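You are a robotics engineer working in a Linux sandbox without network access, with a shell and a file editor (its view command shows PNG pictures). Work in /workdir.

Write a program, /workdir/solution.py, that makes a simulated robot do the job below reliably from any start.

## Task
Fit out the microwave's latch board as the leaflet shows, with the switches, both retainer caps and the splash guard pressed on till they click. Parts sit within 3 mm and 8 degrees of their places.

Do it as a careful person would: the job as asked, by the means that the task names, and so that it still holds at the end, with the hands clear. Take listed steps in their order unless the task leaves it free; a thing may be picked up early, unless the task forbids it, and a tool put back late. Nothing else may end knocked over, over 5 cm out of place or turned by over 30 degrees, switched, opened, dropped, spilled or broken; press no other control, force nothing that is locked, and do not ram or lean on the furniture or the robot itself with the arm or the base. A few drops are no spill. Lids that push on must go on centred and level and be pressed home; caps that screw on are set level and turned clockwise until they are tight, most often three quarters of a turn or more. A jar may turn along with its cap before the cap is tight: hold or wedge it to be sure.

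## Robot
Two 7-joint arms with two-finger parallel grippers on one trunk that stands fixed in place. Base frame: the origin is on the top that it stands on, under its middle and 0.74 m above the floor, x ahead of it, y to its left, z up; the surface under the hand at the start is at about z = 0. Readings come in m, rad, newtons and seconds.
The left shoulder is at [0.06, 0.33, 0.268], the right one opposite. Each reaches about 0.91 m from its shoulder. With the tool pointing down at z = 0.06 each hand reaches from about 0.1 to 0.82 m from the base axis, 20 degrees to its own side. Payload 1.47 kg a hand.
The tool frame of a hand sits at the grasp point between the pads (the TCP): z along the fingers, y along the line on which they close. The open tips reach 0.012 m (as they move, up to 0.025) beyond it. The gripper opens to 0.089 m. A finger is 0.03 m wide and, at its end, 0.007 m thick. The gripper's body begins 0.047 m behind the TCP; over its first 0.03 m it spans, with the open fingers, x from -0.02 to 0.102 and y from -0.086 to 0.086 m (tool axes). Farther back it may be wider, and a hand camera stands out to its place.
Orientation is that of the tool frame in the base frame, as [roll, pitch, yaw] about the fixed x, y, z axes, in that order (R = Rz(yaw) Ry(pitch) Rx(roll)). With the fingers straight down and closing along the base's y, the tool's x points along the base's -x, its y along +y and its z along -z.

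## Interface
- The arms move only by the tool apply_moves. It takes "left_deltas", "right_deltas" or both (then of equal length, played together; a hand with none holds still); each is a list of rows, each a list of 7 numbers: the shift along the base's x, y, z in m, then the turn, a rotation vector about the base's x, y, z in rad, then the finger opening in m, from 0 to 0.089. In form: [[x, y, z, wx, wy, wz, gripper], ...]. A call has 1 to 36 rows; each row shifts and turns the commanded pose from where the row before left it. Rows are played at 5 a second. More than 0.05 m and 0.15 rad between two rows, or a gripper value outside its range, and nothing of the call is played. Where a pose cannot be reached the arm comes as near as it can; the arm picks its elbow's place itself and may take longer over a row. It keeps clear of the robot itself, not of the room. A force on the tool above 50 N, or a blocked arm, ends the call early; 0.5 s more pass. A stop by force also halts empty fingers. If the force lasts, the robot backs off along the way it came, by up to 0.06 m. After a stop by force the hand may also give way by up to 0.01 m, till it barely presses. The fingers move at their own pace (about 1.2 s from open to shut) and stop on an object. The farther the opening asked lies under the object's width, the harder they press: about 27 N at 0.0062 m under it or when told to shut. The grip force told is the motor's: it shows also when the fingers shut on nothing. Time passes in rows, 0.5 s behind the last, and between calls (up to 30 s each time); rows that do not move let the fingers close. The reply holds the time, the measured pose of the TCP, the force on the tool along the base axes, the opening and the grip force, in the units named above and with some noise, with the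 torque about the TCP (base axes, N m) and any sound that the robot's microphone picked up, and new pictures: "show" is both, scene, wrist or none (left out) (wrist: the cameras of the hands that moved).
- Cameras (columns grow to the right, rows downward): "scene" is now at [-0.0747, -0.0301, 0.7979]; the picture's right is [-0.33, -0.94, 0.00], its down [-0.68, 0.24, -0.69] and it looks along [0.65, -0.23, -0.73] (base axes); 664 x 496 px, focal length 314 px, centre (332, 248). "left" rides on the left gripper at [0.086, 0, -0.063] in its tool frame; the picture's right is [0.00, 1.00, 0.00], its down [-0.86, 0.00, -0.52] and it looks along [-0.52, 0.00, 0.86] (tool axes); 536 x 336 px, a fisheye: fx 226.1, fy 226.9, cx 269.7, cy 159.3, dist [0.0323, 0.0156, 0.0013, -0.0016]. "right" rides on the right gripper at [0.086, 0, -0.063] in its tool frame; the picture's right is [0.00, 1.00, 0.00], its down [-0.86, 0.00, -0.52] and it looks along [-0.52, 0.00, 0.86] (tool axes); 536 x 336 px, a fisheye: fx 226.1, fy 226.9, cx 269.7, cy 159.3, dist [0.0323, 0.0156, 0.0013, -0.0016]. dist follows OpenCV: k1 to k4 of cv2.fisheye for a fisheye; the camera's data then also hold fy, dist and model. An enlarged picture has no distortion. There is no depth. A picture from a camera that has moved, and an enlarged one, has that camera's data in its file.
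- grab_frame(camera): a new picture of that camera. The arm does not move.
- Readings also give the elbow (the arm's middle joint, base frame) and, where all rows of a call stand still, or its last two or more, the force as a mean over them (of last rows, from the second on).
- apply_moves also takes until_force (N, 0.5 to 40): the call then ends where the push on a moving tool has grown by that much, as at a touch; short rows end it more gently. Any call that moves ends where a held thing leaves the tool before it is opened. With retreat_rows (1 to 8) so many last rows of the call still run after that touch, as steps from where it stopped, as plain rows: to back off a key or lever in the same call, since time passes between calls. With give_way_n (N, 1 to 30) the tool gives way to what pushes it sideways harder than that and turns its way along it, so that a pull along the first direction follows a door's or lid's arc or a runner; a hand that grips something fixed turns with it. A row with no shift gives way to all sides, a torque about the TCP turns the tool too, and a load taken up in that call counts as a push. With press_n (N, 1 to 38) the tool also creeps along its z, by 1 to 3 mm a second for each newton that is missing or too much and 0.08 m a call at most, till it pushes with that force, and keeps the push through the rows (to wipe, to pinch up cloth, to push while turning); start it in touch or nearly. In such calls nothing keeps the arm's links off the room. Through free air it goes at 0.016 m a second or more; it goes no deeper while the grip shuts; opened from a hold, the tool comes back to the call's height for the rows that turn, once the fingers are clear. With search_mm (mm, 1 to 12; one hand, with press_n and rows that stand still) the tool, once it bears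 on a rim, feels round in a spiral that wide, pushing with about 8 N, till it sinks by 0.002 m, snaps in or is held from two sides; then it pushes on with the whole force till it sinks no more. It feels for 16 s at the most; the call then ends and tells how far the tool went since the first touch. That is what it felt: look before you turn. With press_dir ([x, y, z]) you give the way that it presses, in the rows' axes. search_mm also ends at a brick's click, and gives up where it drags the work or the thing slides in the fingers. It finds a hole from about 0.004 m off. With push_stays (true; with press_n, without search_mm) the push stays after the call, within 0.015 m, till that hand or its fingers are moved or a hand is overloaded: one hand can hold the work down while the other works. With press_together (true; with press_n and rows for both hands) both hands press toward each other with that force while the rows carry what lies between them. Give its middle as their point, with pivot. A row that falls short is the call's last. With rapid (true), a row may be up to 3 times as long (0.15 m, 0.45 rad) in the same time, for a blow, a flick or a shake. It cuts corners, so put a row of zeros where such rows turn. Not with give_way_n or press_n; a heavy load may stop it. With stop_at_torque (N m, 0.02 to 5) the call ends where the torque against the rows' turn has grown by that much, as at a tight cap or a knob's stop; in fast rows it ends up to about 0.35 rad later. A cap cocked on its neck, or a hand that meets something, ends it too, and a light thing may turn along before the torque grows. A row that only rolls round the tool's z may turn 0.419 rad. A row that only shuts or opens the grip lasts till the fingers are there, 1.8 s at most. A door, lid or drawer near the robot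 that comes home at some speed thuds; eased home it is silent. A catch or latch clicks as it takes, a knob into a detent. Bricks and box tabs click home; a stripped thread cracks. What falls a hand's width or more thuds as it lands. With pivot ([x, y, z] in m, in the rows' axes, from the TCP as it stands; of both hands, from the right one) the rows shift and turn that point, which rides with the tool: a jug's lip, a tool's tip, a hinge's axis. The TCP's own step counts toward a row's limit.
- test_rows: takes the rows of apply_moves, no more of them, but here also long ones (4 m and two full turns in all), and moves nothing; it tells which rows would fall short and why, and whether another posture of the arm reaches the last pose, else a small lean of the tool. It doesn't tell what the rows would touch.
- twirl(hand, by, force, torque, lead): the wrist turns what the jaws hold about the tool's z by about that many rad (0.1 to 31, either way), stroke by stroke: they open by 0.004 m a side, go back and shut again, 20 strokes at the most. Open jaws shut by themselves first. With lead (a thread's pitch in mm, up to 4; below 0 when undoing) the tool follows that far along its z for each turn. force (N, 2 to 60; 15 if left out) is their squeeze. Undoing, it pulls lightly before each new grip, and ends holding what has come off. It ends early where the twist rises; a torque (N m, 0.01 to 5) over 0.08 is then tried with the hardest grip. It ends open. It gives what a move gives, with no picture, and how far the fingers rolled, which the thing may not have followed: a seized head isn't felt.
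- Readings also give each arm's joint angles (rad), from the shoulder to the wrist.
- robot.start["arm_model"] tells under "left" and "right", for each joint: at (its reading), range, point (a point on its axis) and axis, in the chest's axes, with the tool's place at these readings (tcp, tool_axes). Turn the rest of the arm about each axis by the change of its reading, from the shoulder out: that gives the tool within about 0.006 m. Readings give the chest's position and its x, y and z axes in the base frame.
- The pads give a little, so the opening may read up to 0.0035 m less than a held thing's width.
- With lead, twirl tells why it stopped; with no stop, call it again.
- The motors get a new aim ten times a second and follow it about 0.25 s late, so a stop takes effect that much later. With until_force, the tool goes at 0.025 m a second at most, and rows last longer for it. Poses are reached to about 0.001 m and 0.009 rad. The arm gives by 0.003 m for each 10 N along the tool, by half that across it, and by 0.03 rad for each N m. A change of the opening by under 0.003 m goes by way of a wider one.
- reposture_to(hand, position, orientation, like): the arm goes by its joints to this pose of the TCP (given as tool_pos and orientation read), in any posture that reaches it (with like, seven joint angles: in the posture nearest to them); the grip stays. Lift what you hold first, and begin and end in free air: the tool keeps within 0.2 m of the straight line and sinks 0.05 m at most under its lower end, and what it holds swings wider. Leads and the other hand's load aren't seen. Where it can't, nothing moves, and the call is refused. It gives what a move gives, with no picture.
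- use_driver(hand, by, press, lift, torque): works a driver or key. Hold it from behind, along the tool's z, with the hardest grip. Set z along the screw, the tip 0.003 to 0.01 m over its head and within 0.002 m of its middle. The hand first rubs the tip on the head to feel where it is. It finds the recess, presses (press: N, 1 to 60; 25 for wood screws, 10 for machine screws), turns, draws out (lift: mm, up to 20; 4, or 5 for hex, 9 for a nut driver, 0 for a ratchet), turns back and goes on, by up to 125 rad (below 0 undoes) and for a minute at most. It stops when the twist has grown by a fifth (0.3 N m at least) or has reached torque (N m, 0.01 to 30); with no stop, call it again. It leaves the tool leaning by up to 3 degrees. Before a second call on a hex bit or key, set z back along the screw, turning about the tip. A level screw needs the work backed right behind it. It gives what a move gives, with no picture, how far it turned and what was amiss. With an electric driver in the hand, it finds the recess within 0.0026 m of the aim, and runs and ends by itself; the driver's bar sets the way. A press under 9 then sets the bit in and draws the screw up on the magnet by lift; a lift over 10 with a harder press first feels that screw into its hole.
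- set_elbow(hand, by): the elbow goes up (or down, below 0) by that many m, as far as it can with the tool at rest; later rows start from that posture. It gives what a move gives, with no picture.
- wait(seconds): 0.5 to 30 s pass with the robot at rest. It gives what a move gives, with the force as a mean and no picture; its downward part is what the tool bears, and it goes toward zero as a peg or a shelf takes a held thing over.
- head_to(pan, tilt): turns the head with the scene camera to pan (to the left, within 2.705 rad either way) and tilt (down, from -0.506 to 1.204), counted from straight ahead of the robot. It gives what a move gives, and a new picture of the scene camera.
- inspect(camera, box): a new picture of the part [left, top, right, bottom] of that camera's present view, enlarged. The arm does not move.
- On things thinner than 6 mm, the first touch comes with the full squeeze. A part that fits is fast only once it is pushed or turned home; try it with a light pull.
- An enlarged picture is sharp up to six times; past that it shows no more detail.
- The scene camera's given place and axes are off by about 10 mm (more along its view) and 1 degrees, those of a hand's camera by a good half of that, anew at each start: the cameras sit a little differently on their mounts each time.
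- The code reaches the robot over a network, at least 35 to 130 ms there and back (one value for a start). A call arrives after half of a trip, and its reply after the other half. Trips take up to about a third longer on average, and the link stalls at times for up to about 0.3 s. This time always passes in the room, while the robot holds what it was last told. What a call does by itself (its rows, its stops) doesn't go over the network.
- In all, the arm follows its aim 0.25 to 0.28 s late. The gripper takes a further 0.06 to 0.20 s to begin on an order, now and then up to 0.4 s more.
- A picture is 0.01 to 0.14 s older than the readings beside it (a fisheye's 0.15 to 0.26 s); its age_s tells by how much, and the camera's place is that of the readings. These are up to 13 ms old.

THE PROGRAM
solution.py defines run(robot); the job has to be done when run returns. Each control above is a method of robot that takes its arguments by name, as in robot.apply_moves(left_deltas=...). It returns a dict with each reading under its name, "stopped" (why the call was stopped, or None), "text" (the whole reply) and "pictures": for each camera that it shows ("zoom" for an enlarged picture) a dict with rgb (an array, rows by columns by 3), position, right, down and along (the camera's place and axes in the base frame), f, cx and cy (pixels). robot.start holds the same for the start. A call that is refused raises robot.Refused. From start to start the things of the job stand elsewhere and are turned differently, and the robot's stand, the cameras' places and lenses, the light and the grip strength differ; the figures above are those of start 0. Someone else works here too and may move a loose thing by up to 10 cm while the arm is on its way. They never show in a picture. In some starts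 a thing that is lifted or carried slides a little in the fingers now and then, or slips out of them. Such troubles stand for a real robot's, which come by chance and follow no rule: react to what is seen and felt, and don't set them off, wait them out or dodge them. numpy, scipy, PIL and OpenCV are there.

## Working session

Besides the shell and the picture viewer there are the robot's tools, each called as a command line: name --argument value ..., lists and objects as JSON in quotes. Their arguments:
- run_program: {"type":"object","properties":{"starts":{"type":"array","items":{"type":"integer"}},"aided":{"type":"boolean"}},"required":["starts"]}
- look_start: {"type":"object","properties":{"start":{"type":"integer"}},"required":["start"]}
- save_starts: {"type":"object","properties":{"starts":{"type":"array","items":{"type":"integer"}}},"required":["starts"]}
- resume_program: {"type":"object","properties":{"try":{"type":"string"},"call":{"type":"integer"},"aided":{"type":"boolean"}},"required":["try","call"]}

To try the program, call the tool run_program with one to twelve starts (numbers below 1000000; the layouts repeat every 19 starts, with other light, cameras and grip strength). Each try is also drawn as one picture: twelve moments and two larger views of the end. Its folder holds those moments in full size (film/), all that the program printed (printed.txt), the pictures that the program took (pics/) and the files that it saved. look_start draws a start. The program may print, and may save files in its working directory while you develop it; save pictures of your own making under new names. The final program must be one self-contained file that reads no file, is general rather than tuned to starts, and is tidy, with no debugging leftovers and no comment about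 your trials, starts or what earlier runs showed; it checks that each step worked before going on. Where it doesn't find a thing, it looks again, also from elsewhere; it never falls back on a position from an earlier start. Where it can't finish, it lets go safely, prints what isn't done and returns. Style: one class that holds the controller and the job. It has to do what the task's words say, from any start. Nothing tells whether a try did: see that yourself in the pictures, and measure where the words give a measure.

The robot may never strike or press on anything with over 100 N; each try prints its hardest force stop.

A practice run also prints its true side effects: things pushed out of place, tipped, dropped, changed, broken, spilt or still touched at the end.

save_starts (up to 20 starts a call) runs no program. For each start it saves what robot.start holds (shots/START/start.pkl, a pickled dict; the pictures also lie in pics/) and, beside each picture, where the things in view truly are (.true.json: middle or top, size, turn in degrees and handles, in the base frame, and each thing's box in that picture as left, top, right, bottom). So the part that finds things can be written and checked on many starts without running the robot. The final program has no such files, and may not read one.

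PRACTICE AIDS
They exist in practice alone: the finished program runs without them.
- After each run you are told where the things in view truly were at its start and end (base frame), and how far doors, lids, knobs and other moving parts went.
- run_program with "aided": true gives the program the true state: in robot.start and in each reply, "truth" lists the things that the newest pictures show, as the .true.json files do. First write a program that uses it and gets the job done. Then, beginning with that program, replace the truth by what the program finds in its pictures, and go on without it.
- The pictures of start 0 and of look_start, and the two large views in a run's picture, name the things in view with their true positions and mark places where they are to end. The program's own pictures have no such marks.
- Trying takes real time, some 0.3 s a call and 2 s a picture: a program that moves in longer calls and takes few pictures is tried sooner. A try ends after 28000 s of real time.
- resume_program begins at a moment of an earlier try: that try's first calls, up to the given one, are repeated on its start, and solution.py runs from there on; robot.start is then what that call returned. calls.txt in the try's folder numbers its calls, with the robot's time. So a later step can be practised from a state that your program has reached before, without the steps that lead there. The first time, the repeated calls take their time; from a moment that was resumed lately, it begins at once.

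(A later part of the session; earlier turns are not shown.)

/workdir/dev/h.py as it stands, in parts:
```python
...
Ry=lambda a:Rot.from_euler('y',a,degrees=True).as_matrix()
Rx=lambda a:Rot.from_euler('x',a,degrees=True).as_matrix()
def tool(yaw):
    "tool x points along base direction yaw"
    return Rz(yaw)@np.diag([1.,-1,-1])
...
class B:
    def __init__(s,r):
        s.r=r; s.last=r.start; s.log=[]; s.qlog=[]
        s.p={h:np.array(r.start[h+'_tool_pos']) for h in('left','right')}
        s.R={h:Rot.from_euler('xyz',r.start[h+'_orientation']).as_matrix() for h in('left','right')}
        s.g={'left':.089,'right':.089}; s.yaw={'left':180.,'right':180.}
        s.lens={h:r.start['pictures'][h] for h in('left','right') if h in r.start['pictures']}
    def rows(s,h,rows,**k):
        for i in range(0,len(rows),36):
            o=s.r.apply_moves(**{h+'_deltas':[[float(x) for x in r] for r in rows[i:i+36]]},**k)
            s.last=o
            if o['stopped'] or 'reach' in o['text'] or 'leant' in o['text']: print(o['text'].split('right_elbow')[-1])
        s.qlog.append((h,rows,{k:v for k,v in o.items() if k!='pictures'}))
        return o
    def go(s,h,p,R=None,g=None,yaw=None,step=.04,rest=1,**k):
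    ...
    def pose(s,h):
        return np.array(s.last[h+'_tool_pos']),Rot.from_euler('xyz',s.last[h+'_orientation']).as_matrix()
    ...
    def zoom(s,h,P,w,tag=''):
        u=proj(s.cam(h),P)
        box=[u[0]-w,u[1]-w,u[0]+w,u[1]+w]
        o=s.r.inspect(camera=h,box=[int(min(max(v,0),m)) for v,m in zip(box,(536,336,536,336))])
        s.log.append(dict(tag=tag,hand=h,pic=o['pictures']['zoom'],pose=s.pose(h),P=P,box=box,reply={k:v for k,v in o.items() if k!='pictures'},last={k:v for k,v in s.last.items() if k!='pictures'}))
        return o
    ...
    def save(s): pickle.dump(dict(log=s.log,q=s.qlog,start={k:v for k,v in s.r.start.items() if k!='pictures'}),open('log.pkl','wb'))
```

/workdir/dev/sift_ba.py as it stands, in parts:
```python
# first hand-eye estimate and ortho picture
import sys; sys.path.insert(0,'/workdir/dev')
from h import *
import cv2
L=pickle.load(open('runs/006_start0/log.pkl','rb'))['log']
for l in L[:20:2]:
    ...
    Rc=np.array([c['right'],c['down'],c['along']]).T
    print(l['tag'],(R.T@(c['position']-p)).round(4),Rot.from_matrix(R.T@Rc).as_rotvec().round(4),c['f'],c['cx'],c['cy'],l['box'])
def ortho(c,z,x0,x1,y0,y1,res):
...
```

View /tmp/a.png

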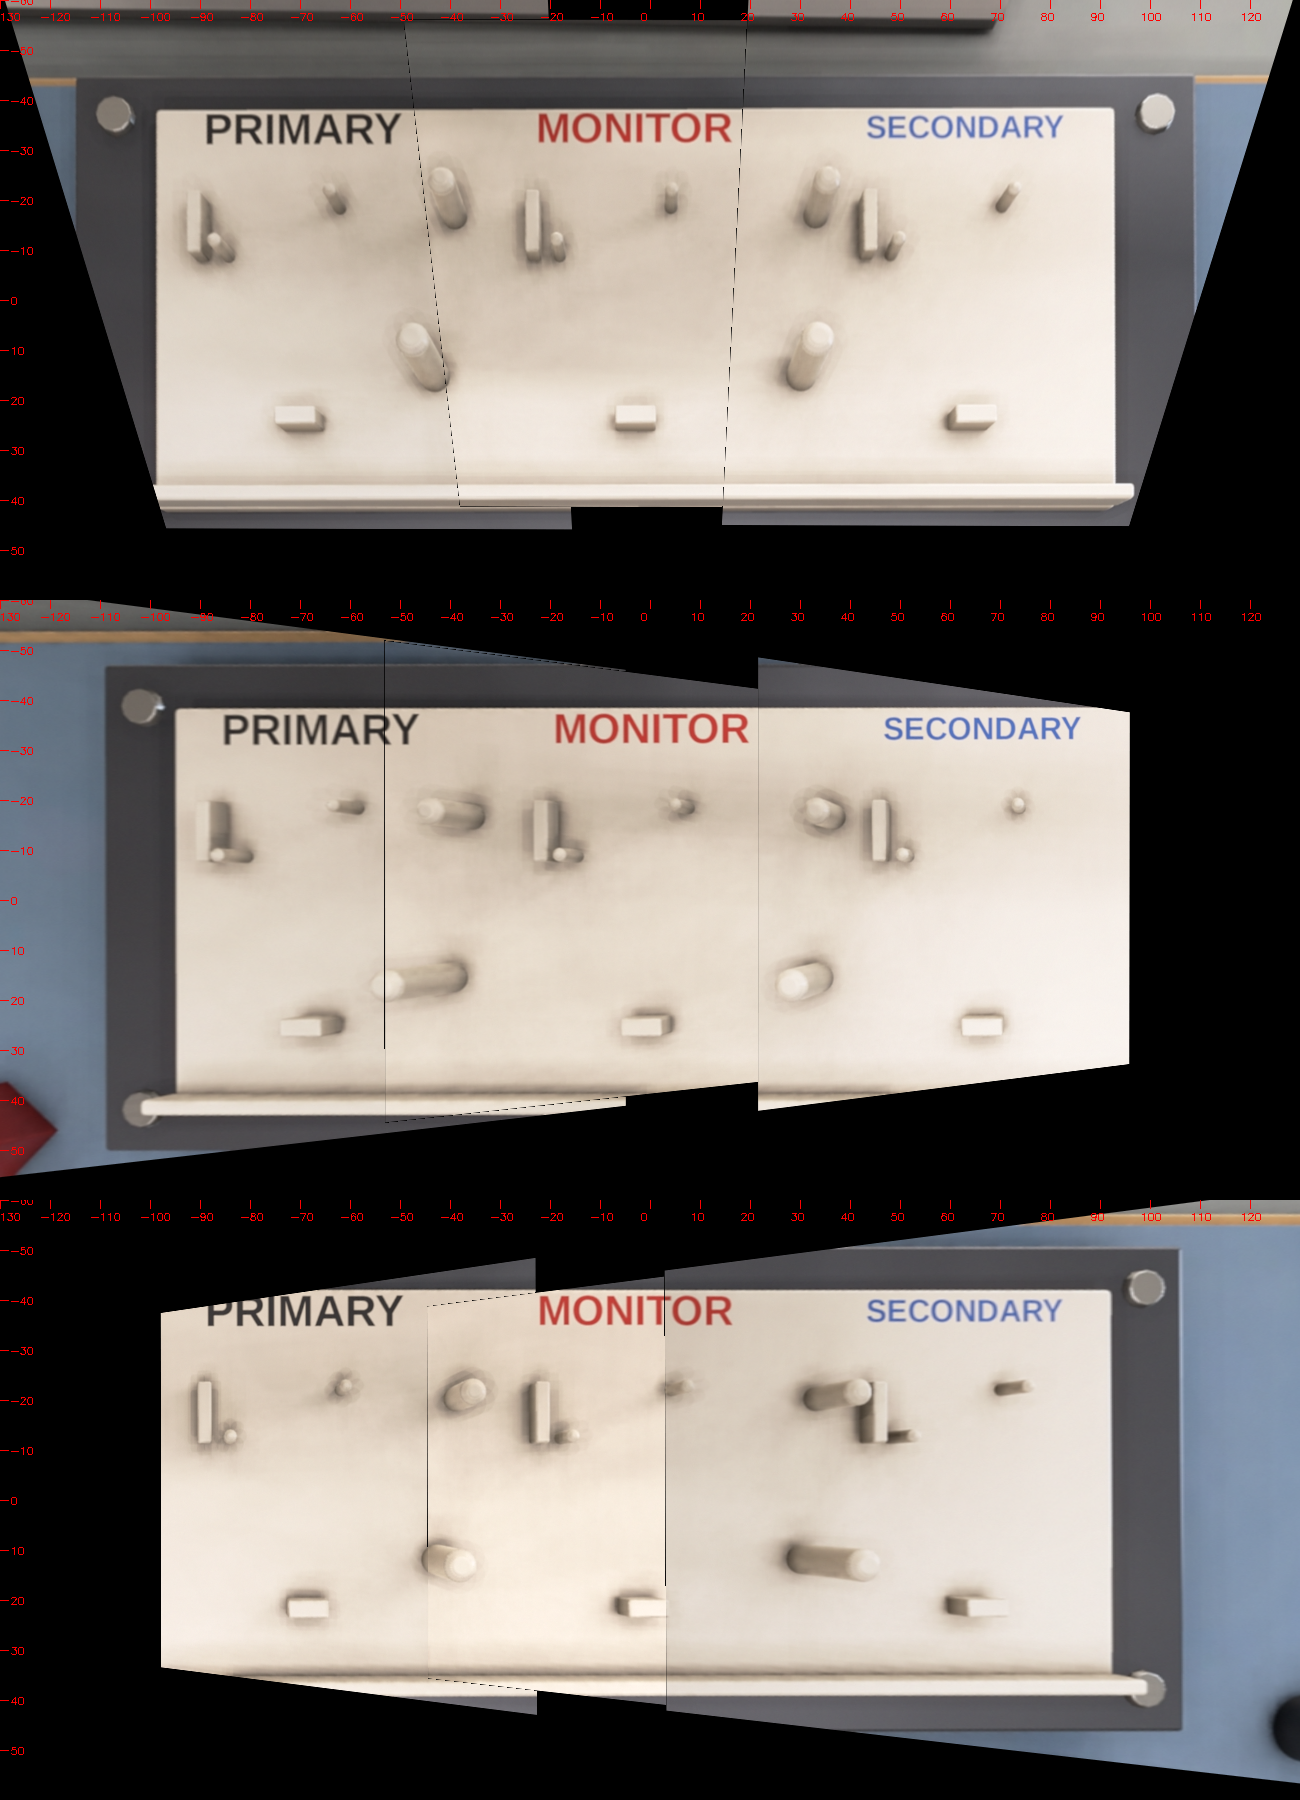

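```bash
cd /workdir; cat > dev/vis.py <<'E'
import numpy as np, cv2
from scipy.spatial.transform import Rotation as Rot
from types import SimpleNamespace as NS
MM=1e-3
def box(x0,x1,y0,y1,z0,z1,paint='body',bevel=0.):
    return NS(kind='box',lo=np.array([x0,y0,z0])*MM,hi=np.array([x1,y1,z1])*MM,paint=paint,bevel=bevel*MM)
def cyl(x,y,r,z0,z1,paint='body',bevel=0.,kind='cyl'):
    return NS(kind=kind,lo=np.array([x-r,y-r,z0])*MM,hi=np.array([x+r,y+r,z1])*MM,paint=paint,bevel=bevel*MM)
def hole(x,y,r,z0,z1): return cyl(x,y,r,z0,z1,'hole',0,'hole')
def T(R=None,p=(0,0,0)):
    M=np.eye(4); M[:3,3]=p
    if R is not None: M[:3,:3]=R
    return M
def app(M,P): return P@M[:3,:3].T+M[:3,3]
def inv(M): return T(M[:3,:3].T,-M[:3,:3].T@M[:3,3])
def tw(v): return T(Rot.from_rotvec(v[3:6]).as_matrix(),v[:3])
def unit(v): return v/(np.linalg.norm(v,axis=-1,keepdims=True)+1e-12)
def inside(prims,P):
    m=np.zeros(len(P),bool)
    for s in prims:
        if s.kind=='hole': continue
        k=((P>s.lo)&(P<s.hi)).all(1)
        if s.kind=='cyl':
            c=(s.lo+s.hi)/2; k&=np.hypot(P[:,0]-c[0],P[:,1]-c[1])<s.hi[0]-c[0]
        m|=k
    return m
def hidden(prims,P,C):
    D=C-P; D=np.where(np.abs(D)<1e-9,1e-9,D); m=np.zeros(len(P),bool)
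    for s in prims:
        if s.kind=='hole': continue
        a=(s.lo-P)/D; b=(s.hi-P)/D
        t0=np.minimum(a,b).max(1); t1=np.maximum(a,b).min(1)
        if s.kind=='cyl':
            c=(s.lo+s.hi)/2; q=P[:,:2]-c[:2]; A=(D[:,:2]**2).sum(1); B=(q*D[:,:2]).sum(1)
            disc=B*B-A*((q*q).sum(1)-(s.hi[0]-c[0])**2); r=np.sqrt(np.maximum(disc,0))
            t0=np.maximum(t0,(-B-r)/A); t1=np.minimum(t1,(-B+r)/A)
        m|=(t1>np.maximum(t0,0)+1e-9)&(t0<1)
    return m
def edges(prims,C,step,like=None):
    "rows: P,T,N1,N2,bevel,index"
    E=[]; I=np.eye(3)
    def add(P,Tn,N1,N2,s,i):
        o=np.ones((len(P),1)); E.append(np.hstack([P,Tn*o,N1*o,N2*o,s.bevel*o,i*o]))
    for i,s in enumerate(prims):
        size=(like or prims)[i].hi-(like or prims)[i].lo
        c=(s.lo+s.hi)/2; h=(s.hi-s.lo)/2
        if s.kind=='box':
            for a in range(3):
                n=int(size[a]/step)
                if size[a]<.0015: continue
                n=max(n,2); t=((np.arange(n)+1)/(n+1)*2-1)[:,None]
                b,d=(a+1)%3,(a+2)%3
                for u in(-1,1):
                    for v in(-1,1): add(c+t*h*I[a]+u*h*I[b]+v*h*I[d],I[a],u*I[b],v*I[d],s,i)
        else:
            n=max(12,int(np.pi*size[0]/step)); a=np.arange(n)*2*np.pi/n
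            rad=np.stack([np.cos(a),np.sin(a),0*a],1); tan=np.cross(I[2],rad)
            for u in(-1,1): add(c+rad*h[0]+u*h*I[2],tan,u*I[2],rad if s.kind=='cyl' else -rad,s,i)
            if s.kind=='cyl' and size[2]>.0015:
                n=max(2,int(size[2]/step)); t=((np.arange(n)+1)/(n+1)*2-1)[:,None]
                v=(C-c)*[1,1,0]; d=np.linalg.norm(v); v=v/d; w=np.cross(I[2],v); k=min(h[0]/d,1)
                for u in(-1,1):
                    m=v*k+u*w*np.sqrt(1-k*k)
                    add(c+m*h[0]+t*h*I[2],I[2],unit(m+.3*v),unit(m-.3*v),NS(bevel=0),i)
    E=np.vstack(E)
    P,Tn,N1,N2,bev=E[:,:3],E[:,3:6],E[:,6:9],E[:,9:12],E[:,12:13]
    V=C-P; f1=(N1*V).sum(1)>0; f2=(N2*V).sum(1)>0
    M=unit(np.cross(Tn,V)); M*=np.sign((M*(N1+N2)).sum(1,keepdims=True))
    sil=f1^f2
    Q=P-bev*(N1+N2)+bev*np.where(sil[:,None],M,(N1+N2)*.707)
    return NS(P=Q,P0=P,T=Tn,M=M,N1=N1,N2=N2,f1=f1,f2=f2,sil=sil,idx=E[:,13].astype(int))
def visible(prims,e,C):
    eps=1e-4
    k=np.flatnonzero(e.f1|e.f2)
    P,N1,N2=e.P0[k],e.N1[k],e.N2[k]
    isb=np.array([s.kind=='hole' for s in prims])[e.idx[k]]
    ok=~hidden(prims,P+eps*np.where(isb[:,None],N1,N1+N2),C)
    ok&=isb|~(inside(prims,P+eps*(N1-N2*.5))|inside(prims,P+eps*(N2-N1*.5)))|((N1*N2).sum(1)>.5)
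    ok&=~isb|~inside(prims,P-eps*N1)^True
    ok&=~isb|e.f1[k]
    return k[ok]
def project(v,P):
    q=(P-v.T[:3,3])@v.T[:3,:3]
    return q[...,:2]/q[...,2:]*v.f+v.c
def make_view(pic,fix=np.eye(4),fs=1.):
    Rm=np.array([pic['right'],pic['down'],pic['along']]).T
    Rm=Rot.from_matrix(Rm).as_matrix()
    raw=T(Rm,pic['position'])
    return NS(raw=raw,T=raw@fix,f=pic['f']*fs,c=np.array([pic['cx'],pic['cy']]),rgb=pic['rgb'],img=cv2.GaussianBlur(pic['rgb'].astype('f4'),(0,0),.8))
def search(v,uv,n,reach):
    s=np.arange(-reach-2,reach+2.01,.5)
    t=n[:,::-1]*[1,-1]
    prof=0
    for k in(-1.5,0,1.5):
        q=(uv[:,None]+s[None,:,None]*n[:,None]+k*t[:,None]).astype('f4')
        prof=prof+cv2.remap(v.img,q[...,0],q[...,1],cv2.INTER_LINEAR,borderMode=cv2.BORDER_REPLICATE)/3
    g=np.linalg.norm(prof[:,2:]-prof[:,:-2],axis=2); s=s[1:-1]
    peak=(g[:,1:-1]>=g[:,2:])&(g[:,1:-1]>g[:,:-2])
    sc=np.where(peak,g[:,1:-1],0)*np.exp(-.5*(s[1:-1]/reach)**2*2)
    j=sc.argmax(1)+1; r=np.arange(len(uv))
    a,b,c=g[r,j-1],g[r,j],g[r,j+1]
    d=s[j]+.25*(a-c)/np.minimum(a-2*b+c,-1e-6)*(sc.max(1)>0)
    return d,b*(sc.max(1)>0)
def match(prims,X,v,step,reach):
    C=app(inv(X),v.T[:3,3]); e=edges(prims,C,step); k=visible(prims,e,C)
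    W=app(X,e.P[k]); uv=project(v,W)
    ok=(uv>reach+3).all(1)&(uv<np.array(v.rgb.shape[1::-1])-reach-4).all(1)&(app(inv(v.T),W)[:,2]>.01)
    k,W,uv=k[ok],W[ok],uv[ok]
    if not len(k): return None
    t=unit(project(v,W+1e-4*e.T[k]@X[:3,:3].T)-uv); n=t[:,::-1]*[1,-1]
    d,g=search(v,uv,n,reach)
    return NS(k=k,P=e.P[k],uv=uv,n=n,d=d,g=g,hit=uv+d[:,None]*n,idx=e.idx[k],sil=e.sil[k])
def draw(v,m,sc=1):
    im=cv2.resize(np.ascontiguousarray(v.rgb[...,::-1]),None,fx=sc,fy=sc,interpolation=cv2.INTER_CUBIC)
    if m is not None:
        for a,b in zip(m.uv,m.hit):
            cv2.circle(im,tuple(np.round(((a+.5)*sc-.5)*16).astype(int)),8,(0,255,0),-1,cv2.LINE_AA,4)
    return im
def tile(I,cols,out='/tmp/a.png'):
    I=list(I)
    while len(I)%cols: I.append(I[0]*0)
    cv2.imwrite(out,np.vstack([np.hstack(I[k:k+cols]) for k in range(0,len(I),cols)]))
E
cat > dev/fit_board.py <<'E'
import sys; sys.path.insert(0,'/workdir/dev')
from vis import *
import pickle
from scipy.optimize import least_squares
L=pickle.load(open('runs/006_start0/log.pkl','rb'))['log'][:20]
print(L[0]['reply'])
# board frame: origin plate top centre
G=dict(px=40,py=95,railw=3,railh=8,fz=-3,fx=49,fy=110,fx0=0,sx=41.5,sy=103,sr=3.5,sh=1.2)
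G2=dict(p1x=-10.5,p2x=-20.5,p1y=-16,p2y=6,pitch=66,pr=1.45,ph=8,ribx0=-22,ribx1=-9.5,riby=-20.7,ribw=1.3,ribh=6,gx=-19,gy1=-35,gy2=34,gr=2.9,gh=12,lx=14,ly1=-40,ly2=33,lr=3,lh=17,stx=23,sty=0,sth=5,stw=4,stt=1.7)
def model(g,full):
    g=NS(**g)
    m=[box(-g.px,g.px,-g.py,g.py,g.fz,0),box(g.px-g.railw,g.px,-g.py,g.py,0,g.railh,bevel=.5),box(g.fx0-g.fx,g.fx0+g.fx,-g.fy,g.fy,-18,g.fz)]
    m+=[cyl(g.fx0+a*g.sx,b*g.sy,g.sr,g.fz,g.fz+g.sh) for a in(-1,1) for b in(-1,1)]
    if full:
        for k in(-1,0,1):
            y=k*g.pitch
            m+=[cyl(g.p1x,y+g.p1y,g.pr,0,g.ph,bevel=.5),cyl(g.p2x,y+g.p2y,g.pr,0,g.ph,bevel=.5),box(g.ribx0,g.ribx1,y+g.riby-g.ribw,y+g.riby+g.ribw,0,g.ribh,bevel=.3),box(g.stx-g.stt,g.stx+g.stt,y+g.sty-g.stw,y+g.sty+g.stw,0,g.sth,bevel=.3)]
        m+=[cyl(g.gx,y,g.gr,0,g.gh,bevel=.8) for y in(g.gy1,g.gy2)]+[cyl(g.lx,y,g.lr,0,g.lh,bevel=.8) for y in(g.ly1,g.ly2)]
    return m
x=np.zeros(13); X0=T(None,[.402,-.11,.03])
def views(x): return [make_view(l['pic'],tw(x[:6]),1+x[12]) for l in L]
V=views(x)
def solve(G,free,full,reach,only=None):
    global x
    m0=model(G,full)
    for v in V: v.T=v.raw@tw(x[:6])
    for v,l in zip(V,L): v.f=l['pic']['f']*(1+x[12])
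    X=X0@tw(x[6:12]); M=[match(m0 if only is None else [m0[i] for i in only],X,v,.002,max(2,reach*v.f/1160)) for v in V]
    def res(y):
        g=dict(G); g.update(zip(free,y[13:])); m=model(g,full); X=X0@tw(y[6:12]); r=[]
        ml=m0
        if only is not None: m=[m[i] for i in only]; ml=[m0[i] for i in only]
        for v,l,k in zip(V,L,M):
            if k is None: continue
            w=NS(T=v.raw@tw(y[:6]),f=l['pic']['f']*(1+y[12]),c=v.c)
            e=edges(m,app(inv(X),w.T[:3,3]),.002,ml)
            r.append(((project(w,app(X,e.P[k.k]))-k.hit)*k.n).sum(1)*np.minimum(k.g/10,1))
        return np.concatenate(r+[y[:3]*100,y[3:6]*100,[y[12]*300],(y[13:]-[G[k] for k in free])*.5])
    s=least_squares(res,np.r_[x,[G[k] for k in free]],loss='cauchy',f_scale=max(.5,reach/5),x_scale='jac',max_nfev=5)
    x=s.x[:13]; G.update(zip(free,s.x[13:]))
    print(reach,np.median(abs(s.fun)).round(3),(x*1000).round(2))
    return M
if __name__=='__main__':
    for reach in(40,30,20): solve(G,[],False,reach,[0,1])
    for reach in(15,10,6): solve(G,['px','py','railh'],False,reach,[0,1])
    for reach in(25,15,8,5): M=solve(G,list(G),False,reach)
    print({k:round(float(v),2) for k,v in G.items()})
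    G.update(G2)
    M=[match(model(G,1),X0@tw(x[6:12]),v,.001,3) for v in V]
    tile([draw(V[k],M[k]) for k in(9,10,11,1,2,19)],3)
    pickle.dump((x,G),open('/tmp/bf.pkl','wb'))
E
time python3 dev/fit_board.py
```

```text
{'stopped': None, 'text': '1.29 times; it has an f, cx and cy of its own', '1.29 times; it has an f, cx and cy of its own': ''}
40 3.453 [-0.08  0.07  0.06 -0.34 -0.44 -0.12  0.04 -0.08 -0.1  -0.97  0.36  0.27
  0.26]
30 1.032 [-1.07  0.89  1.44 -1.67 -4.29  1.57 -0.31 -0.5  -0.9  -5.55 -1.15  0.79
  8.13]
20 0.725 [ -5.01   8.32  -5.94   4.    18.96 -24.38  -0.36  -0.94  11.17  -4.03
  -6.52  32.96  -8.07]
15 0.35 [ -4.89   7.41  -8.37  -1.92  18.21 -25.37  -0.34  -1.05  11.83  -2.36
  -2.35  32.54  -4.26]
10 0.306 [ -1.52  12.65 -19.64  -2.95  -2.66   9.3   -0.4   -1.05  22.31  -2.32
  -1.29  -7.58  -1.52]
6 0.274 [ -1.35  13.38 -17.96  -2.31  -3.64  11.34  -0.39  -1.04  23.78  -2.34
  -0.74  -9.89  -2.17]
25 0.674 [ -1.35  13.39 -17.91  -2.35  -3.62  11.35  -0.37  -1.04  23.78  -2.35
  -1.58  -9.91  -1.83]
15 0.505 [ -1.35  13.39 -17.89  -2.36  -3.62  11.33  -0.37  -1.04  23.79  -2.42
  -2.39  -9.96  -1.67]
8 0.348 [ -1.35  13.41 -17.91  -2.46  -3.63  11.24  -0.38  -1.06  23.76  -2.65
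  -2.21 -10.    -1.83]
5 0.297 [  3.63   9.58 -15.39  -1.31 -33.98  62.63  -0.4   -1.02  15.24  -3.34
  -0.56 -69.7    0.44]
{'px': 40.67, 'py': 97.54, 'railw': 3.14, 'railh': 6.18, 'fz': -4.08, 'fx': 50.43, 'fy': 116.39, 'fx0': 0.03, 'sx': 41.8, 'sy': 107.89, 'sr': 3.55, 'sh': 1.43}
real	0m38.707s
user	0m41.066s
sys	0m0.480s
```

View /tmp/a.png

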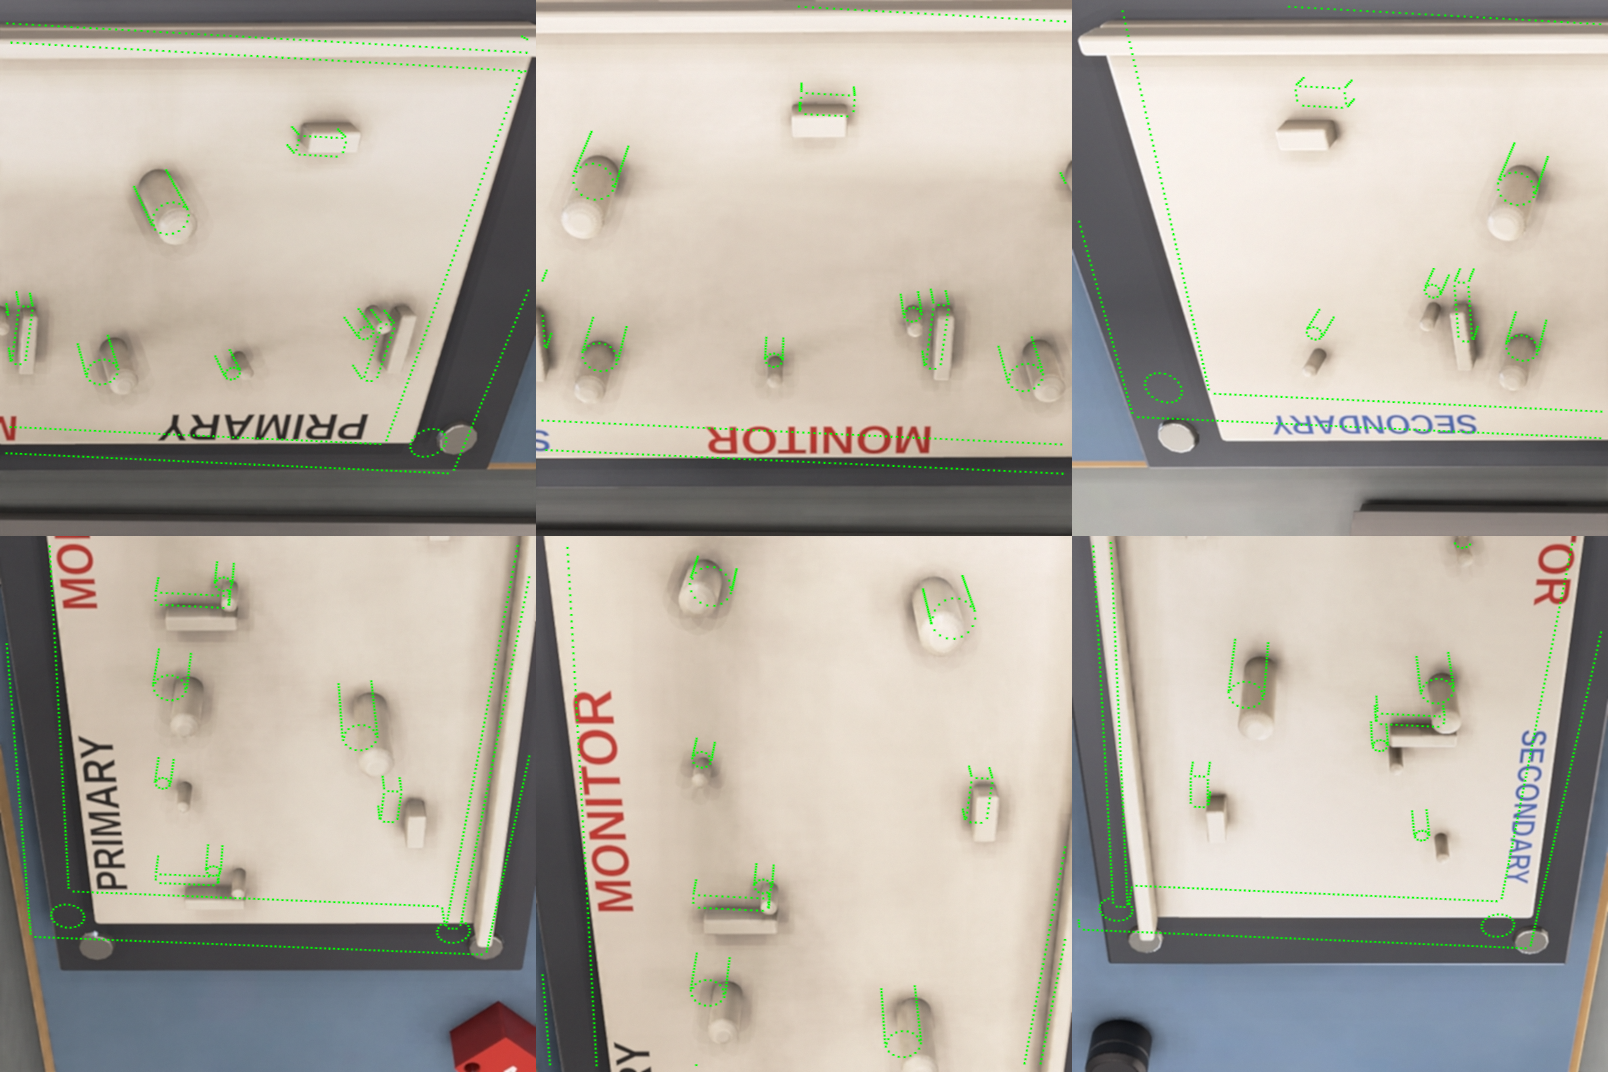

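```bash
cd /workdir; sed -i "s/s.yaw={'left':180.,'right':180.}/s.yaw={'left':-180.,'right':180.}/; s/if o\['stopped'\] or 'reach' in o\['text'\] or 'leant' in o\['text'\]: print(o\['text'\].split('right_elbow')\[-1\])/if o['stopped'] or 'reach' in o['text'] or 'leant' in o['text']: print([x for x in o['text'].split('\\\\n') if not x.startswith(('left_','right_','chest','head'))])/" dev/h.py
cat > solution.py <<'E'
import sys; sys.path.insert(0,'/workdir/dev')
from h import *
def run(robot):
    b=B(robot); t0=time.time()
    C=np.array([.402,-.11,.03])
    for h in('right','left'):
        if h=='right': b.go('left',[.44,.33,.3])
        else: b.go('right',[.45,-.45,.3],yaw=0)
        b.go(h,[.45,-.11,.25],yaw=0)
        for yaw,d,rx,ry in((0,(0,0,.17),0,0),(0,(-.03,.06,.08),0,0),(0,(-.03,-.06,.08),0,0),(80,(0,0,.13),0,0),(-80,(0,0,.13),0,0),(0,(0,0,.1),25,0),(0,(0,0,.1),-25,0),(0,(0.02,0,.12),0,-20),(0,(-0.02,0,.08),0,15)):
            b.go(h,C+d,Rx(rx)@Ry(ry)@tool(yaw),rest=4)
            b.zoom(h,C,140,h)
            if h=='right':
                for dy in(-.05,.05): b.zoom(h,C+[0,dy,0],55,h)
        b.go(h,[.5,-.11,.2],tool(0))
        P=[.5,-.21,0] if h=='right' else [.40,.06,0]
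        b.go(h,np.array(P)+[0,0,.1],tool(0),g=.03)
        for g in(.0,.008,.016,.024,.04,.06):
            b.go(h,np.array(P)+[0,0,.043],g=g,rest=8)
            o=b.rows(h,[[0,0,-.001,0,0,0,g]]*25,until_force=3)
            o=robot.wait(seconds=.5); b.last=o
            print(h,g,o[h+'_gripper_width'],o[h+'_tool_pos'],o[h+'_ft_force'],o[h+'_gripper_force'])
            b.p[h],b.R[h]=b.pose(h)
        b.go(h,np.array(P)+[0,0,.2],tool(0),g=.089)
    b.save()
    print(time.time()-t0)
E
```

```text
(no output)
```

run_program --starts '[0]'

```text
start 0: the program ran to its end; ended at 148 s after 100 calls; force stops 0; side effects: none; picture: runs/007_start0/film.png
truly, at the start (base frame, m): yellow switch lever middle [0.513, -0.346, 0.013], turned 127.0 degrees; green switch lever middle [0.533, 0.094, 0.017], turned -178.0 degrees; black door switch middle [0.604, -0.098, 0.005], turned 47.0 degrees; red door switch middle [0.458, -0.271, 0.017], turned -44.0 degrees; blue door switch middle [0.417, 0.18, 0.005], turned -8.0 degrees; black retainer cap middle [0.605, 0.034, 0.006], turned 104.0 degrees; black retainer cap middle [0.455, 0.048, 0.018], turned 106.0 degrees; splash guard middle [0.496, -0.09, 0.026], turned -84.0 degrees; latch leaflet middle [0.224, -0.234, 0.133], turned 89.0 degrees; latch board middle [0.402, -0.11, 0.03], turned 90.0 degrees; latch job board middle [0.45, -0.11, 0.006], turned 90.0 degrees
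truly, at the end (base frame, m): yellow switch lever middle [0.513, -0.346, 0.013], turned 127.0 degrees; green switch lever middle [0.533, 0.094, 0.017], turned -178.0 degrees; black door switch middle [0.604, -0.098, 0.005], turned 47.0 degrees; red door switch middle [0.458, -0.271, 0.017], turned -44.0 degrees; blue door switch middle [0.417, 0.18, 0.005], turned -8.0 degrees; black retainer cap middle [0.605, 0.034, 0.006], turned 104.0 degrees; black retainer cap middle [0.455, 0.048, 0.018], turned 106.0 degrees; splash guard middle [0.497, -0.082, 0.026], turned -86.0 degrees; latch board middle [0.402, -0.11, 0.03], turned 90.0 degrees; latch job board middle [0.45, -0.11, 0.006], turned 90.0 degrees; latch leaflet middle [0.224, -0.234, 0.133], turned 89.0 degrees
21, 0.0372] [-0.1, 0.0, 0.4] 0.0
['t: 66.0', "right joints allow a turn about the tool's z of: [3.491, -3.316]", "stopped in row 9 (right hand): the force on the tool changed by as much as was asked; the commanded pose now lies on the row's line, as far along as the tool got"]
right 0.04 0.04 [0.4991, -0.2112, 0.0363] [1.1, -0.5, -0.1] 0.0
['t: 71.2', "right joints allow a turn about the tool's z of: [3.491, -3.316]", "stopped in row 6 (right hand): the force on the tool changed by as much as was asked; the commanded pose now lies on the row's line, as far along as the tool got"]
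right 0.06 0.0596 [0.5001, -0.2095, 0.0399] [-0.7, -0.6, 0.2] 0.0
['t: 116.3', "left joints allow a turn about the tool's z of: [3.84, -3.142]", "stopped in row 9 (left hand): the force on the tool changed by as much as was asked; the commanded pose now lies on the row's line, as far along as the tool got"]
left 0.0 0.0 [0.4, 0.0594, 0.0363] [-0.4, 0.0, 0.6] 21.0
['t: 122.0', "left joints allow a turn about the tool's z of: [3.84, -3.142]", "stopped in row 8 (left hand): the force on the tool changed by as much as was asked; the commanded pose now lies on the row's line, as far along as the tool got"]
left 0.008 0.0081 [0.4, 0.0606, 0.0371] [-0.8, 1.1, 0.2] 0.0
['t: 127.9', "left joints allow a turn about the tool's z of: [3.84, -3.142]", "stopped in row 9 (left hand): the force on the tool changed by as much as was asked; the commanded pose now lies on the row's line, as far along as the tool got"]
left 0.016 0.016 [0.4002, 0.0595, 0.0371] [-0.5, 0.1, -0.4] 0.1
['t: 133.4', "left joints allow a turn about the tool's z of: [3.84, -3.142]", "stopped in row 8 (left hand): the force on the tool changed by as much as was asked; the commanded pose now lies on the row's line, as far along as the tool got"]
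left 0.024 0.024 [0.3999, 0.0605, 0.0371] [-0.6, -0.3, 1.5] 0.1
['t: 139.2', "left joints allow a turn about the tool's z of: [3.84, -3.142]", "stopped in row 9 (left hand): the force on the tool changed by as much as was asked; the commanded pose now lies on the row's line, as far along as the tool got"]
left 0.04 0.04 [0.4002, 0.0601, 0.036] [-0.5, 0.4, 0.3] 0.0
['t: 145.5', "left joints allow a turn about the tool's z of: [3.84, -3.142]", "stopped in row 11 (left hand): the force on the tool changed by as much as was asked; the commanded pose now lies on the row's line, as far along as the tool got"]
left 0.06 0.0599 [0.3997, 0.0601, 0.0333] [0.6, 0.1, -0.1] 0.1
258.91397881507874
```

```bash
cd /workdir; grep -E "^(right|left) 0" runs/007_start0/printed.txt; cat > dev/fit_board2.py <<'E'
import sys; sys.path.insert(0,'/workdir/dev')
from vis import *
import pickle
from scipy.optimize import least_squares
L=[l for l in pickle.load(open('runs/007_start0/log.pkl','rb'))['log'] if l['hand']=='right']+pickle.load(open('runs/006_start0/log.pkl','rb'))['log'][:20]
G=dict(px=40,py=96,railw=3,railh=6,fz=-4,fx=50,fy=115,fx0=0,sx=42,sy=107,sr=3.5,sh=1.4)
G2=dict(p1x=-11,p2x=-21,p1y=-16.2,p2y=6.2,pitch=67,pr=1.45,ph=8,ribx0=-22,ribx1=-10,riby=-20.7,ribw=1.3,ribh=6,gx=-19,gy1=-37,gy2=34,gr=2.9,gh=12,lx=14,ly1=-41,ly2=33,lr=3,lh=17,stx=23,sty=0,sth=5,stw=4,stt=1.7)
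def model(g,full):
    g=NS(**g)
    m=[box(-g.px,g.px,-g.py,g.py,g.fz,0),box(g.px-g.railw,g.px,-g.py,g.py,0,g.railh,bevel=.5),box(g.fx0-g.fx,g.fx0+g.fx,-g.fy,g.fy,-18,g.fz)]
    m+=[cyl(g.fx0+a*g.sx,b*g.sy,g.sr,g.fz,g.fz+g.sh) for a in(-1,1) for b in(-1,1)]
    if full:
        for k in(-1,0,1):
            y=k*g.pitch
            m+=[cyl(g.p1x,y+g.p1y,g.pr,0,g.ph,bevel=.5),cyl(g.p2x,y+g.p2y,g.pr,0,g.ph,bevel=.5),box(g.ribx0,g.ribx1,y+g.riby-g.ribw,y+g.riby+g.ribw,0,g.ribh,bevel=.3),box(g.stx-g.stt,g.stx+g.stt,y+g.sty-g.stw,y+g.sty+g.stw,0,g.sth,bevel=.3)]
        m+=[cyl(g.gx,y,g.gr,0,g.gh,bevel=.8) for y in(g.gy1,g.gy2)]+[cyl(g.lx,y,g.lr,0,g.lh,bevel=.8) for y in(g.ly1,g.ly2)]
    return m
x=np.zeros(13); X0=T(None,[.402,-.11,.03])
V=[make_view(l['pic']) for l in L]
def upd():
    for v,l in zip(V,L): v.T=v.raw@tw(x[:6]); v.f=l['pic']['f']*(1+x[12])
def solve(G,free,full,reach,only=None,use=None):
    global x
    m0=model(G,full); upd()
    X=X0@tw(x[6:12]); M=[match(m0 if only is None else [m0[i] for i in only],X,v,.003,max(2,reach*v.f/1160)) if use is None or i in use else None for i,v in enumerate(V)]
    def res(y):
        g=dict(G); g.update(zip(free,y[13:])); m=model(g,full); X=X0@tw(y[6:12]); r=[]
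        ml=m0
        if only is not None: m=[m[i] for i in only]; ml=[m0[i] for i in only]
        for v,l,k in zip(V,L,M):
            if k is None: continue
            w=NS(T=v.raw@tw(y[:6]),f=l['pic']['f']*(1+y[12]),c=v.c)
            P=edges(m,app(inv(X),w.T[:3,3]),.003,ml).P[k.k] if free else k.P
            r.append(((project(w,app(X,P))-k.hit)*k.n).sum(1)*np.minimum(k.g/10,1))
        return np.concatenate(r+[y[:3]*100,y[3:6]*100,[y[12]*300],(y[13:]-[G[k] for k in free])*.5])
    s=least_squares(res,np.r_[x,[G[k] for k in free]],loss='cauchy',f_scale=max(.5,reach/5),x_scale='jac',max_nfev=8)
    x=s.x[:13]; G.update(zip(free,s.x[13:])); upd()
    print(reach,np.median(abs(s.fun)).round(3),(x*1000).round(2))
    return M
if __name__=='__main__':
    np.set_printoptions(linewidth=200,suppress=True)
    for reach in(40,30,20,15,10): solve(G,[],False,reach,[0,1])
    for reach in(15,8,5,4): M=solve(G,list(G),False,reach)
    print({k:round(float(v),2) for k,v in G.items()})
    G.update(G2)
    M=[match(model(G,1),X0@tw(x[6:12]),v,.001,3) for v in V]
    print([np.median(abs(m.d[m.g>15])).round(2) for m in M])
    tile([draw(V[k],M[k]) for k in(4,5,16,17,19,20)],3)
    pickle.dump((x,G),open('/tmp/bf.pkl','wb'))
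E
time python3 dev/fit_board2.py
```

```text
right 0.0 0.0 [0.5004, -0.2092, 0.0363] [-0.3, 0.3, 0.4] 22.2
right 0.008 0.0082 [0.5001, -0.2104, 0.0371] [0.6, 0.2, 0.1] 0.0
right 0.016 0.0157 [0.5001, -0.2103, 0.0372] [0.1, -0.1, 0.2] 0.0
right 0.024 0.0238 [0.5005, -0.21, 0.0372] [-0.1, 0.0, 0.4] 0.0
right 0.04 0.04 [0.4991, -0.2112, 0.0363] [1.1, -0.5, -0.1] 0.0
right 0.06 0.0596 [0.5001, -0.2095, 0.0399] [-0.7, -0.6, 0.2] 0.0
left 0.0 0.0 [0.4, 0.0594, 0.0363] [-0.4, 0.0, 0.6] 21.0
left 0.008 0.0081 [0.4, 0.0606, 0.0371] [-0.8, 1.1, 0.2] 0.0
left 0.016 0.016 [0.4002, 0.0595, 0.0371] [-0.5, 0.1, -0.4] 0.1
left 0.024 0.024 [0.3999, 0.0605, 0.0371] [-0.6, -0.3, 1.5] 0.1
left 0.04 0.04 [0.4002, 0.0601, 0.036] [-0.5, 0.4, 0.3] 0.0
left 0.06 0.0599 [0.3997, 0.0601, 0.0333] [0.6, 0.1, -0.1] 0.1
40 1.414 [-0.67  0.34  0.45 -1.63 -3.27 -0.31  0.27 -0.75 -0.61 -4.45  5.4   1.46  1.92]
30 0.65 [-1.88  0.05  1.04 -4.39  0.34  1.3  -0.07 -0.99 -1.14 -1.96  5.32  1.27  2.84]
20 0.478 [-1.92  0.42  1.44 -3.21  0.35  1.23 -0.26 -1.01 -1.07 -1.19  1.26  0.81  0.61]
15 0.428 [-1.96  0.57  1.67 -2.73  0.52  1.21 -0.35 -1.   -1.07 -1.21  0.1   0.73 -0.68]
10 0.397 [-2.    0.64  1.71 -2.54  0.74  1.02 -0.36 -1.01 -1.05 -1.28 -0.12  1.06 -0.87]
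15 0.399 [-1.95  1.07  1.48 -1.97  0.59  1.15 -0.29 -1.   -0.35 -2.34  1.83  0.87  2.09]
8 0.364 [-1.95  1.05  1.54 -2.23  0.63  1.01 -0.3  -1.   -0.31 -2.29  1.61  1.08  2.22]
5 0.356 [-1.94  1.06  1.56 -2.35  0.58  1.   -0.31 -1.   -0.24 -2.29  1.39  1.17  2.32]
4 0.35 [-1.95  1.09  1.59 -2.3   0.64  0.98 -0.32 -1.   -0.2  -2.28  0.83  1.21  2.21]
{'px': 39.78, 'py': 95.42, 'railw': 3.1, 'railh': 5.97, 'fz': -4.25, 'fx': 49.35, 'fy': 114.09, 'fx0': -0.02, 'sx': 40.79, 'sy': 105.44, 'sr': 3.45, 'sh': 1.8}
[np.float64(0.3), np.float64(0.53), np.float64(0.4), np.float64(0.38), np.float64(0.44), np.float64(0.42), np.float64(0.45), np.float64(0.39), np.float64(0.28), np.float64(0.3), np.float64(0.96), np.float64(0.66), np.float64(0.39), np.float64(0.42), np.float64(0.5), np.float64(0.36), np.float64(0.41), np.float64(0.22), np.float64(0.41), np.float64(0.4), np.float64(0.25), np.float64(0.32), np.float64(0.27), np.float64(0.32), np.float64(0.37), np.float64(1.01), np.float64(0.56), np.float64(0.34), np.float64(0.47), np.float64(0.48), np.float64(0.35), np.float64(0.39), np.float64(0.5), np.float64(0.7), np.float64(0.61), np.float64(0.38), np.float64(0.32), np.float64(0.19), np.float64(0.42), np.float64(0.36), np.float64(0.37), np.float64(0.61), np.float64(0.24), np.float64(0.4), np.float64(0.45), np.float64(0.29), np.float64(0.52)]
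real	3m14.254s
user	2m52.686s
sys	0m0.922s
```

View /tmp/a.png

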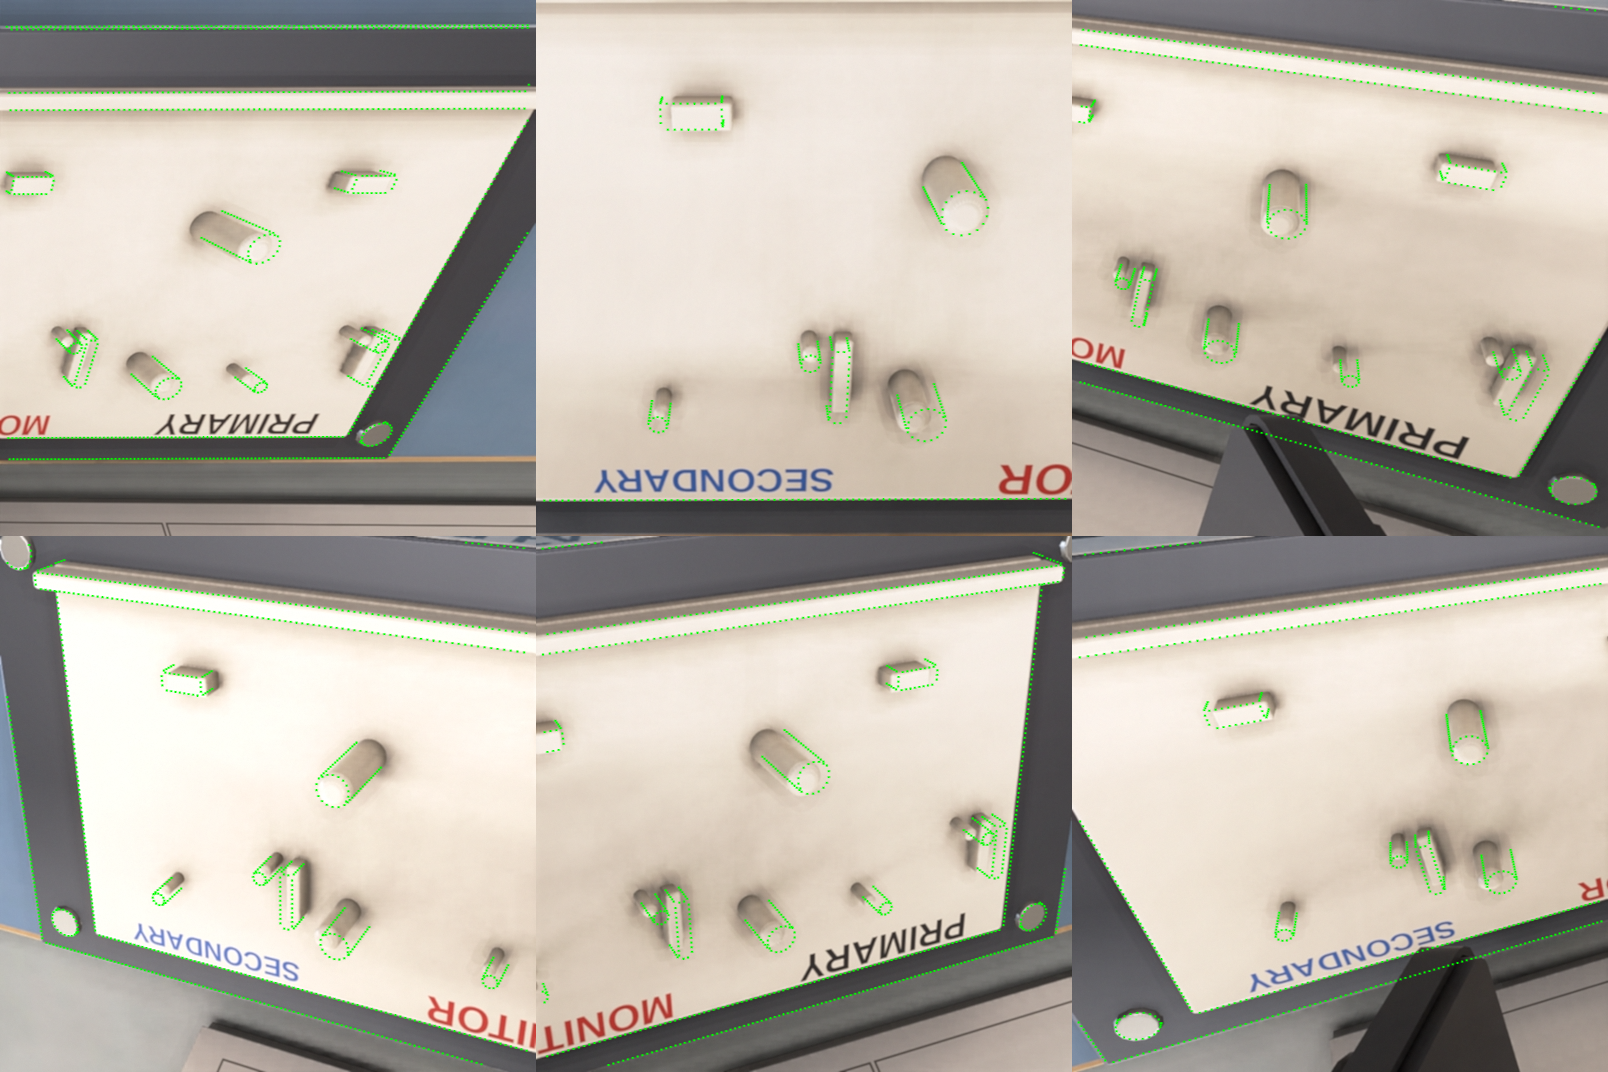

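```bash
cd /workdir; cat > dev/fit_pins.py <<'E'
import sys; sys.path.insert(0,'/workdir/dev')
import fit_board2 as F
from vis import *
import pickle
from scipy.optimize import least_squares
np.set_printoptions(linewidth=200,suppress=True,precision=2)
F.x,G=pickle.load(open('/tmp/bf.pkl','rb')); F.upd(); X=F.X0@tw(F.x[6:12])
V=[v for v in F.V if v.f>700]
def fitp(mk,p,reaches=(8,5,3,2,2)):
    p=np.array(p,float)
    for reach in reaches:
        m0=[mk(*p)]; M=[match(m0,X,v,.0007,reach) for v in V]
        for it in range(2):
            J=[];r=[];w=[]
            for v,k in zip(V,M):
                if k is None: continue
                C=app(inv(X),v.T[:3,3])
                f=lambda q:((project(v,app(X,edges([mk(*q)],C,.0007,m0).P[k.k]))-k.hit)*k.n).sum(1)
                r0=f(p); r.append(r0); J.append(np.stack([(f(p+.01*e)-r0)/.01 for e in np.eye(len(p))],1)); w.append(np.minimum(k.g/12,1)**2)
            J=np.vstack(J);r=np.concatenate(r);w=np.concatenate(w)/(1+(r/max(.7,reach/4))**2)
            p-=np.linalg.solve(J.T@(J*w[:,None]),J.T@(w*r))
    return p
for k in(-1,0,1):
    y=66.5*k
    print('pin1',fitp(lambda x,y,r,h:cyl(x,y,r,0,h,bevel=.4),[-10.7,y-16,1.4,7.5]),'pin2',fitp(lambda x,y,r,h:cyl(x,y,r,0,h,bevel=.4),[-21,y+6.2,1.4,7.5]))
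    print('rib',fitp(lambda a,b,c,d,h:box(a,b,c,d,0,h,bevel=.3),[-22,-10,y-21.7,y-19.3,6]),'stop',fitp(lambda a,b,c,d,h:box(a,b,c,d,0,h,bevel=.3),[21.3,24.7,y-4,y+4,5]))
for y in(-37,33.3): print('gpost',fitp(lambda x,y,r,h:cyl(x,y,r,0,h,bevel=.7),[-19,y,2.6,12]))
for y in(-40.7,33): print('lpost',fitp(lambda x,y,r,h:cyl(x,y,r,0,h,bevel=.7),[14,y,3,17]))
from h import *
for run in('006_start0','007_start0'):
  L=pickle.load(open(f'runs/{run}/log.pkl','rb'))['log']
  for hand in('right','left'):
    A=[(T(l['pose'][1],l['pose'][0]),make_view(l['pic']).raw) for l in L if l['hand']==hand]
    Mn=T(np.array([[0,1,0],[-.8557,0,-.5175],[-.5175,0,.8557]]).T,[.086,0,-.063])
    def res(y):
        o=[]
        for t,c in A:
            D=inv(t@Mn@tw(y[6:]))@tw(y[:6])@c; o+=[*D[:3,3],*Rot.from_matrix(D[:3,:3]).as_rotvec()*.2]
        return np.r_[o,y[6:]*.03]*1000
    s=least_squares(res,np.zeros(12)); print(run,hand,s.x*1000,s.fun[:-6].reshape(-1,6).std(0))
E
time python3 dev/fit_pins.py
```

```text
pin1 [-10.84 -82.9    1.58   7.14] pin2 [-20.9  -59.75   0.96   6.43]
rib [-21.73  -9.51 -88.47 -85.85   6.41] stop [ 21.26  24.69 -69.72 -61.85   5.03]
pin1 [-10.31 -15.38   1.38   7.29] pin2 [-19.78   6.92   1.21   8.3 ]
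rib [-21.04  -9.21 -21.42 -18.68   4.05] stop [21.36 24.72 -3.97  3.8   5.18]
pin1 [-10.27  50.64   1.19   6.03] pin2 [-19.75  72.69   1.2    7.87]
rib [-20.94  -9.15  44.3   47.05   4.2 ] stop [21.3  24.71 61.81 69.57  5.22]
gpost [-18.12 -36.03   2.62  11.15]
gpost [-18.7   33.88   2.61  12.46]
lpost [ 13.78 -39.9    2.99  16.58]
lpost [13.81 32.78  2.95 16.69]
006_start0 right [ 0.46  0.83 -0.55  0.72  0.24  0.18  0.01 -0.52  0.63  0.95  0.18 -0.1 ] [0.13 0.16 0.2  0.11 0.11 0.13]
006_start0 left [ 0.39 -0.5  -0.91  1.1   0.47  0.9  -0.06 -0.64  0.73  0.13  0.5  -0.63] [0.12 0.07 0.15 0.13 0.06 0.04]
007_start0 right [ 0.32  1.23  0.98  0.61  0.89 -0.94  0.13  0.14 -0.45  0.63 -0.59  1.18] [0.22 0.14 0.18 0.08 0.1  0.09]
007_start0 left [ 0.36 -0.02  0.35  1.38  0.64 -0.51 -0.   -0.08 -0.15  0.73 -0.05  0.89] [0.08 0.11 0.16 0.09 0.06 0.1 ]
real	0m28.436s
user	0m25.360s
sys	0m1.112s
```

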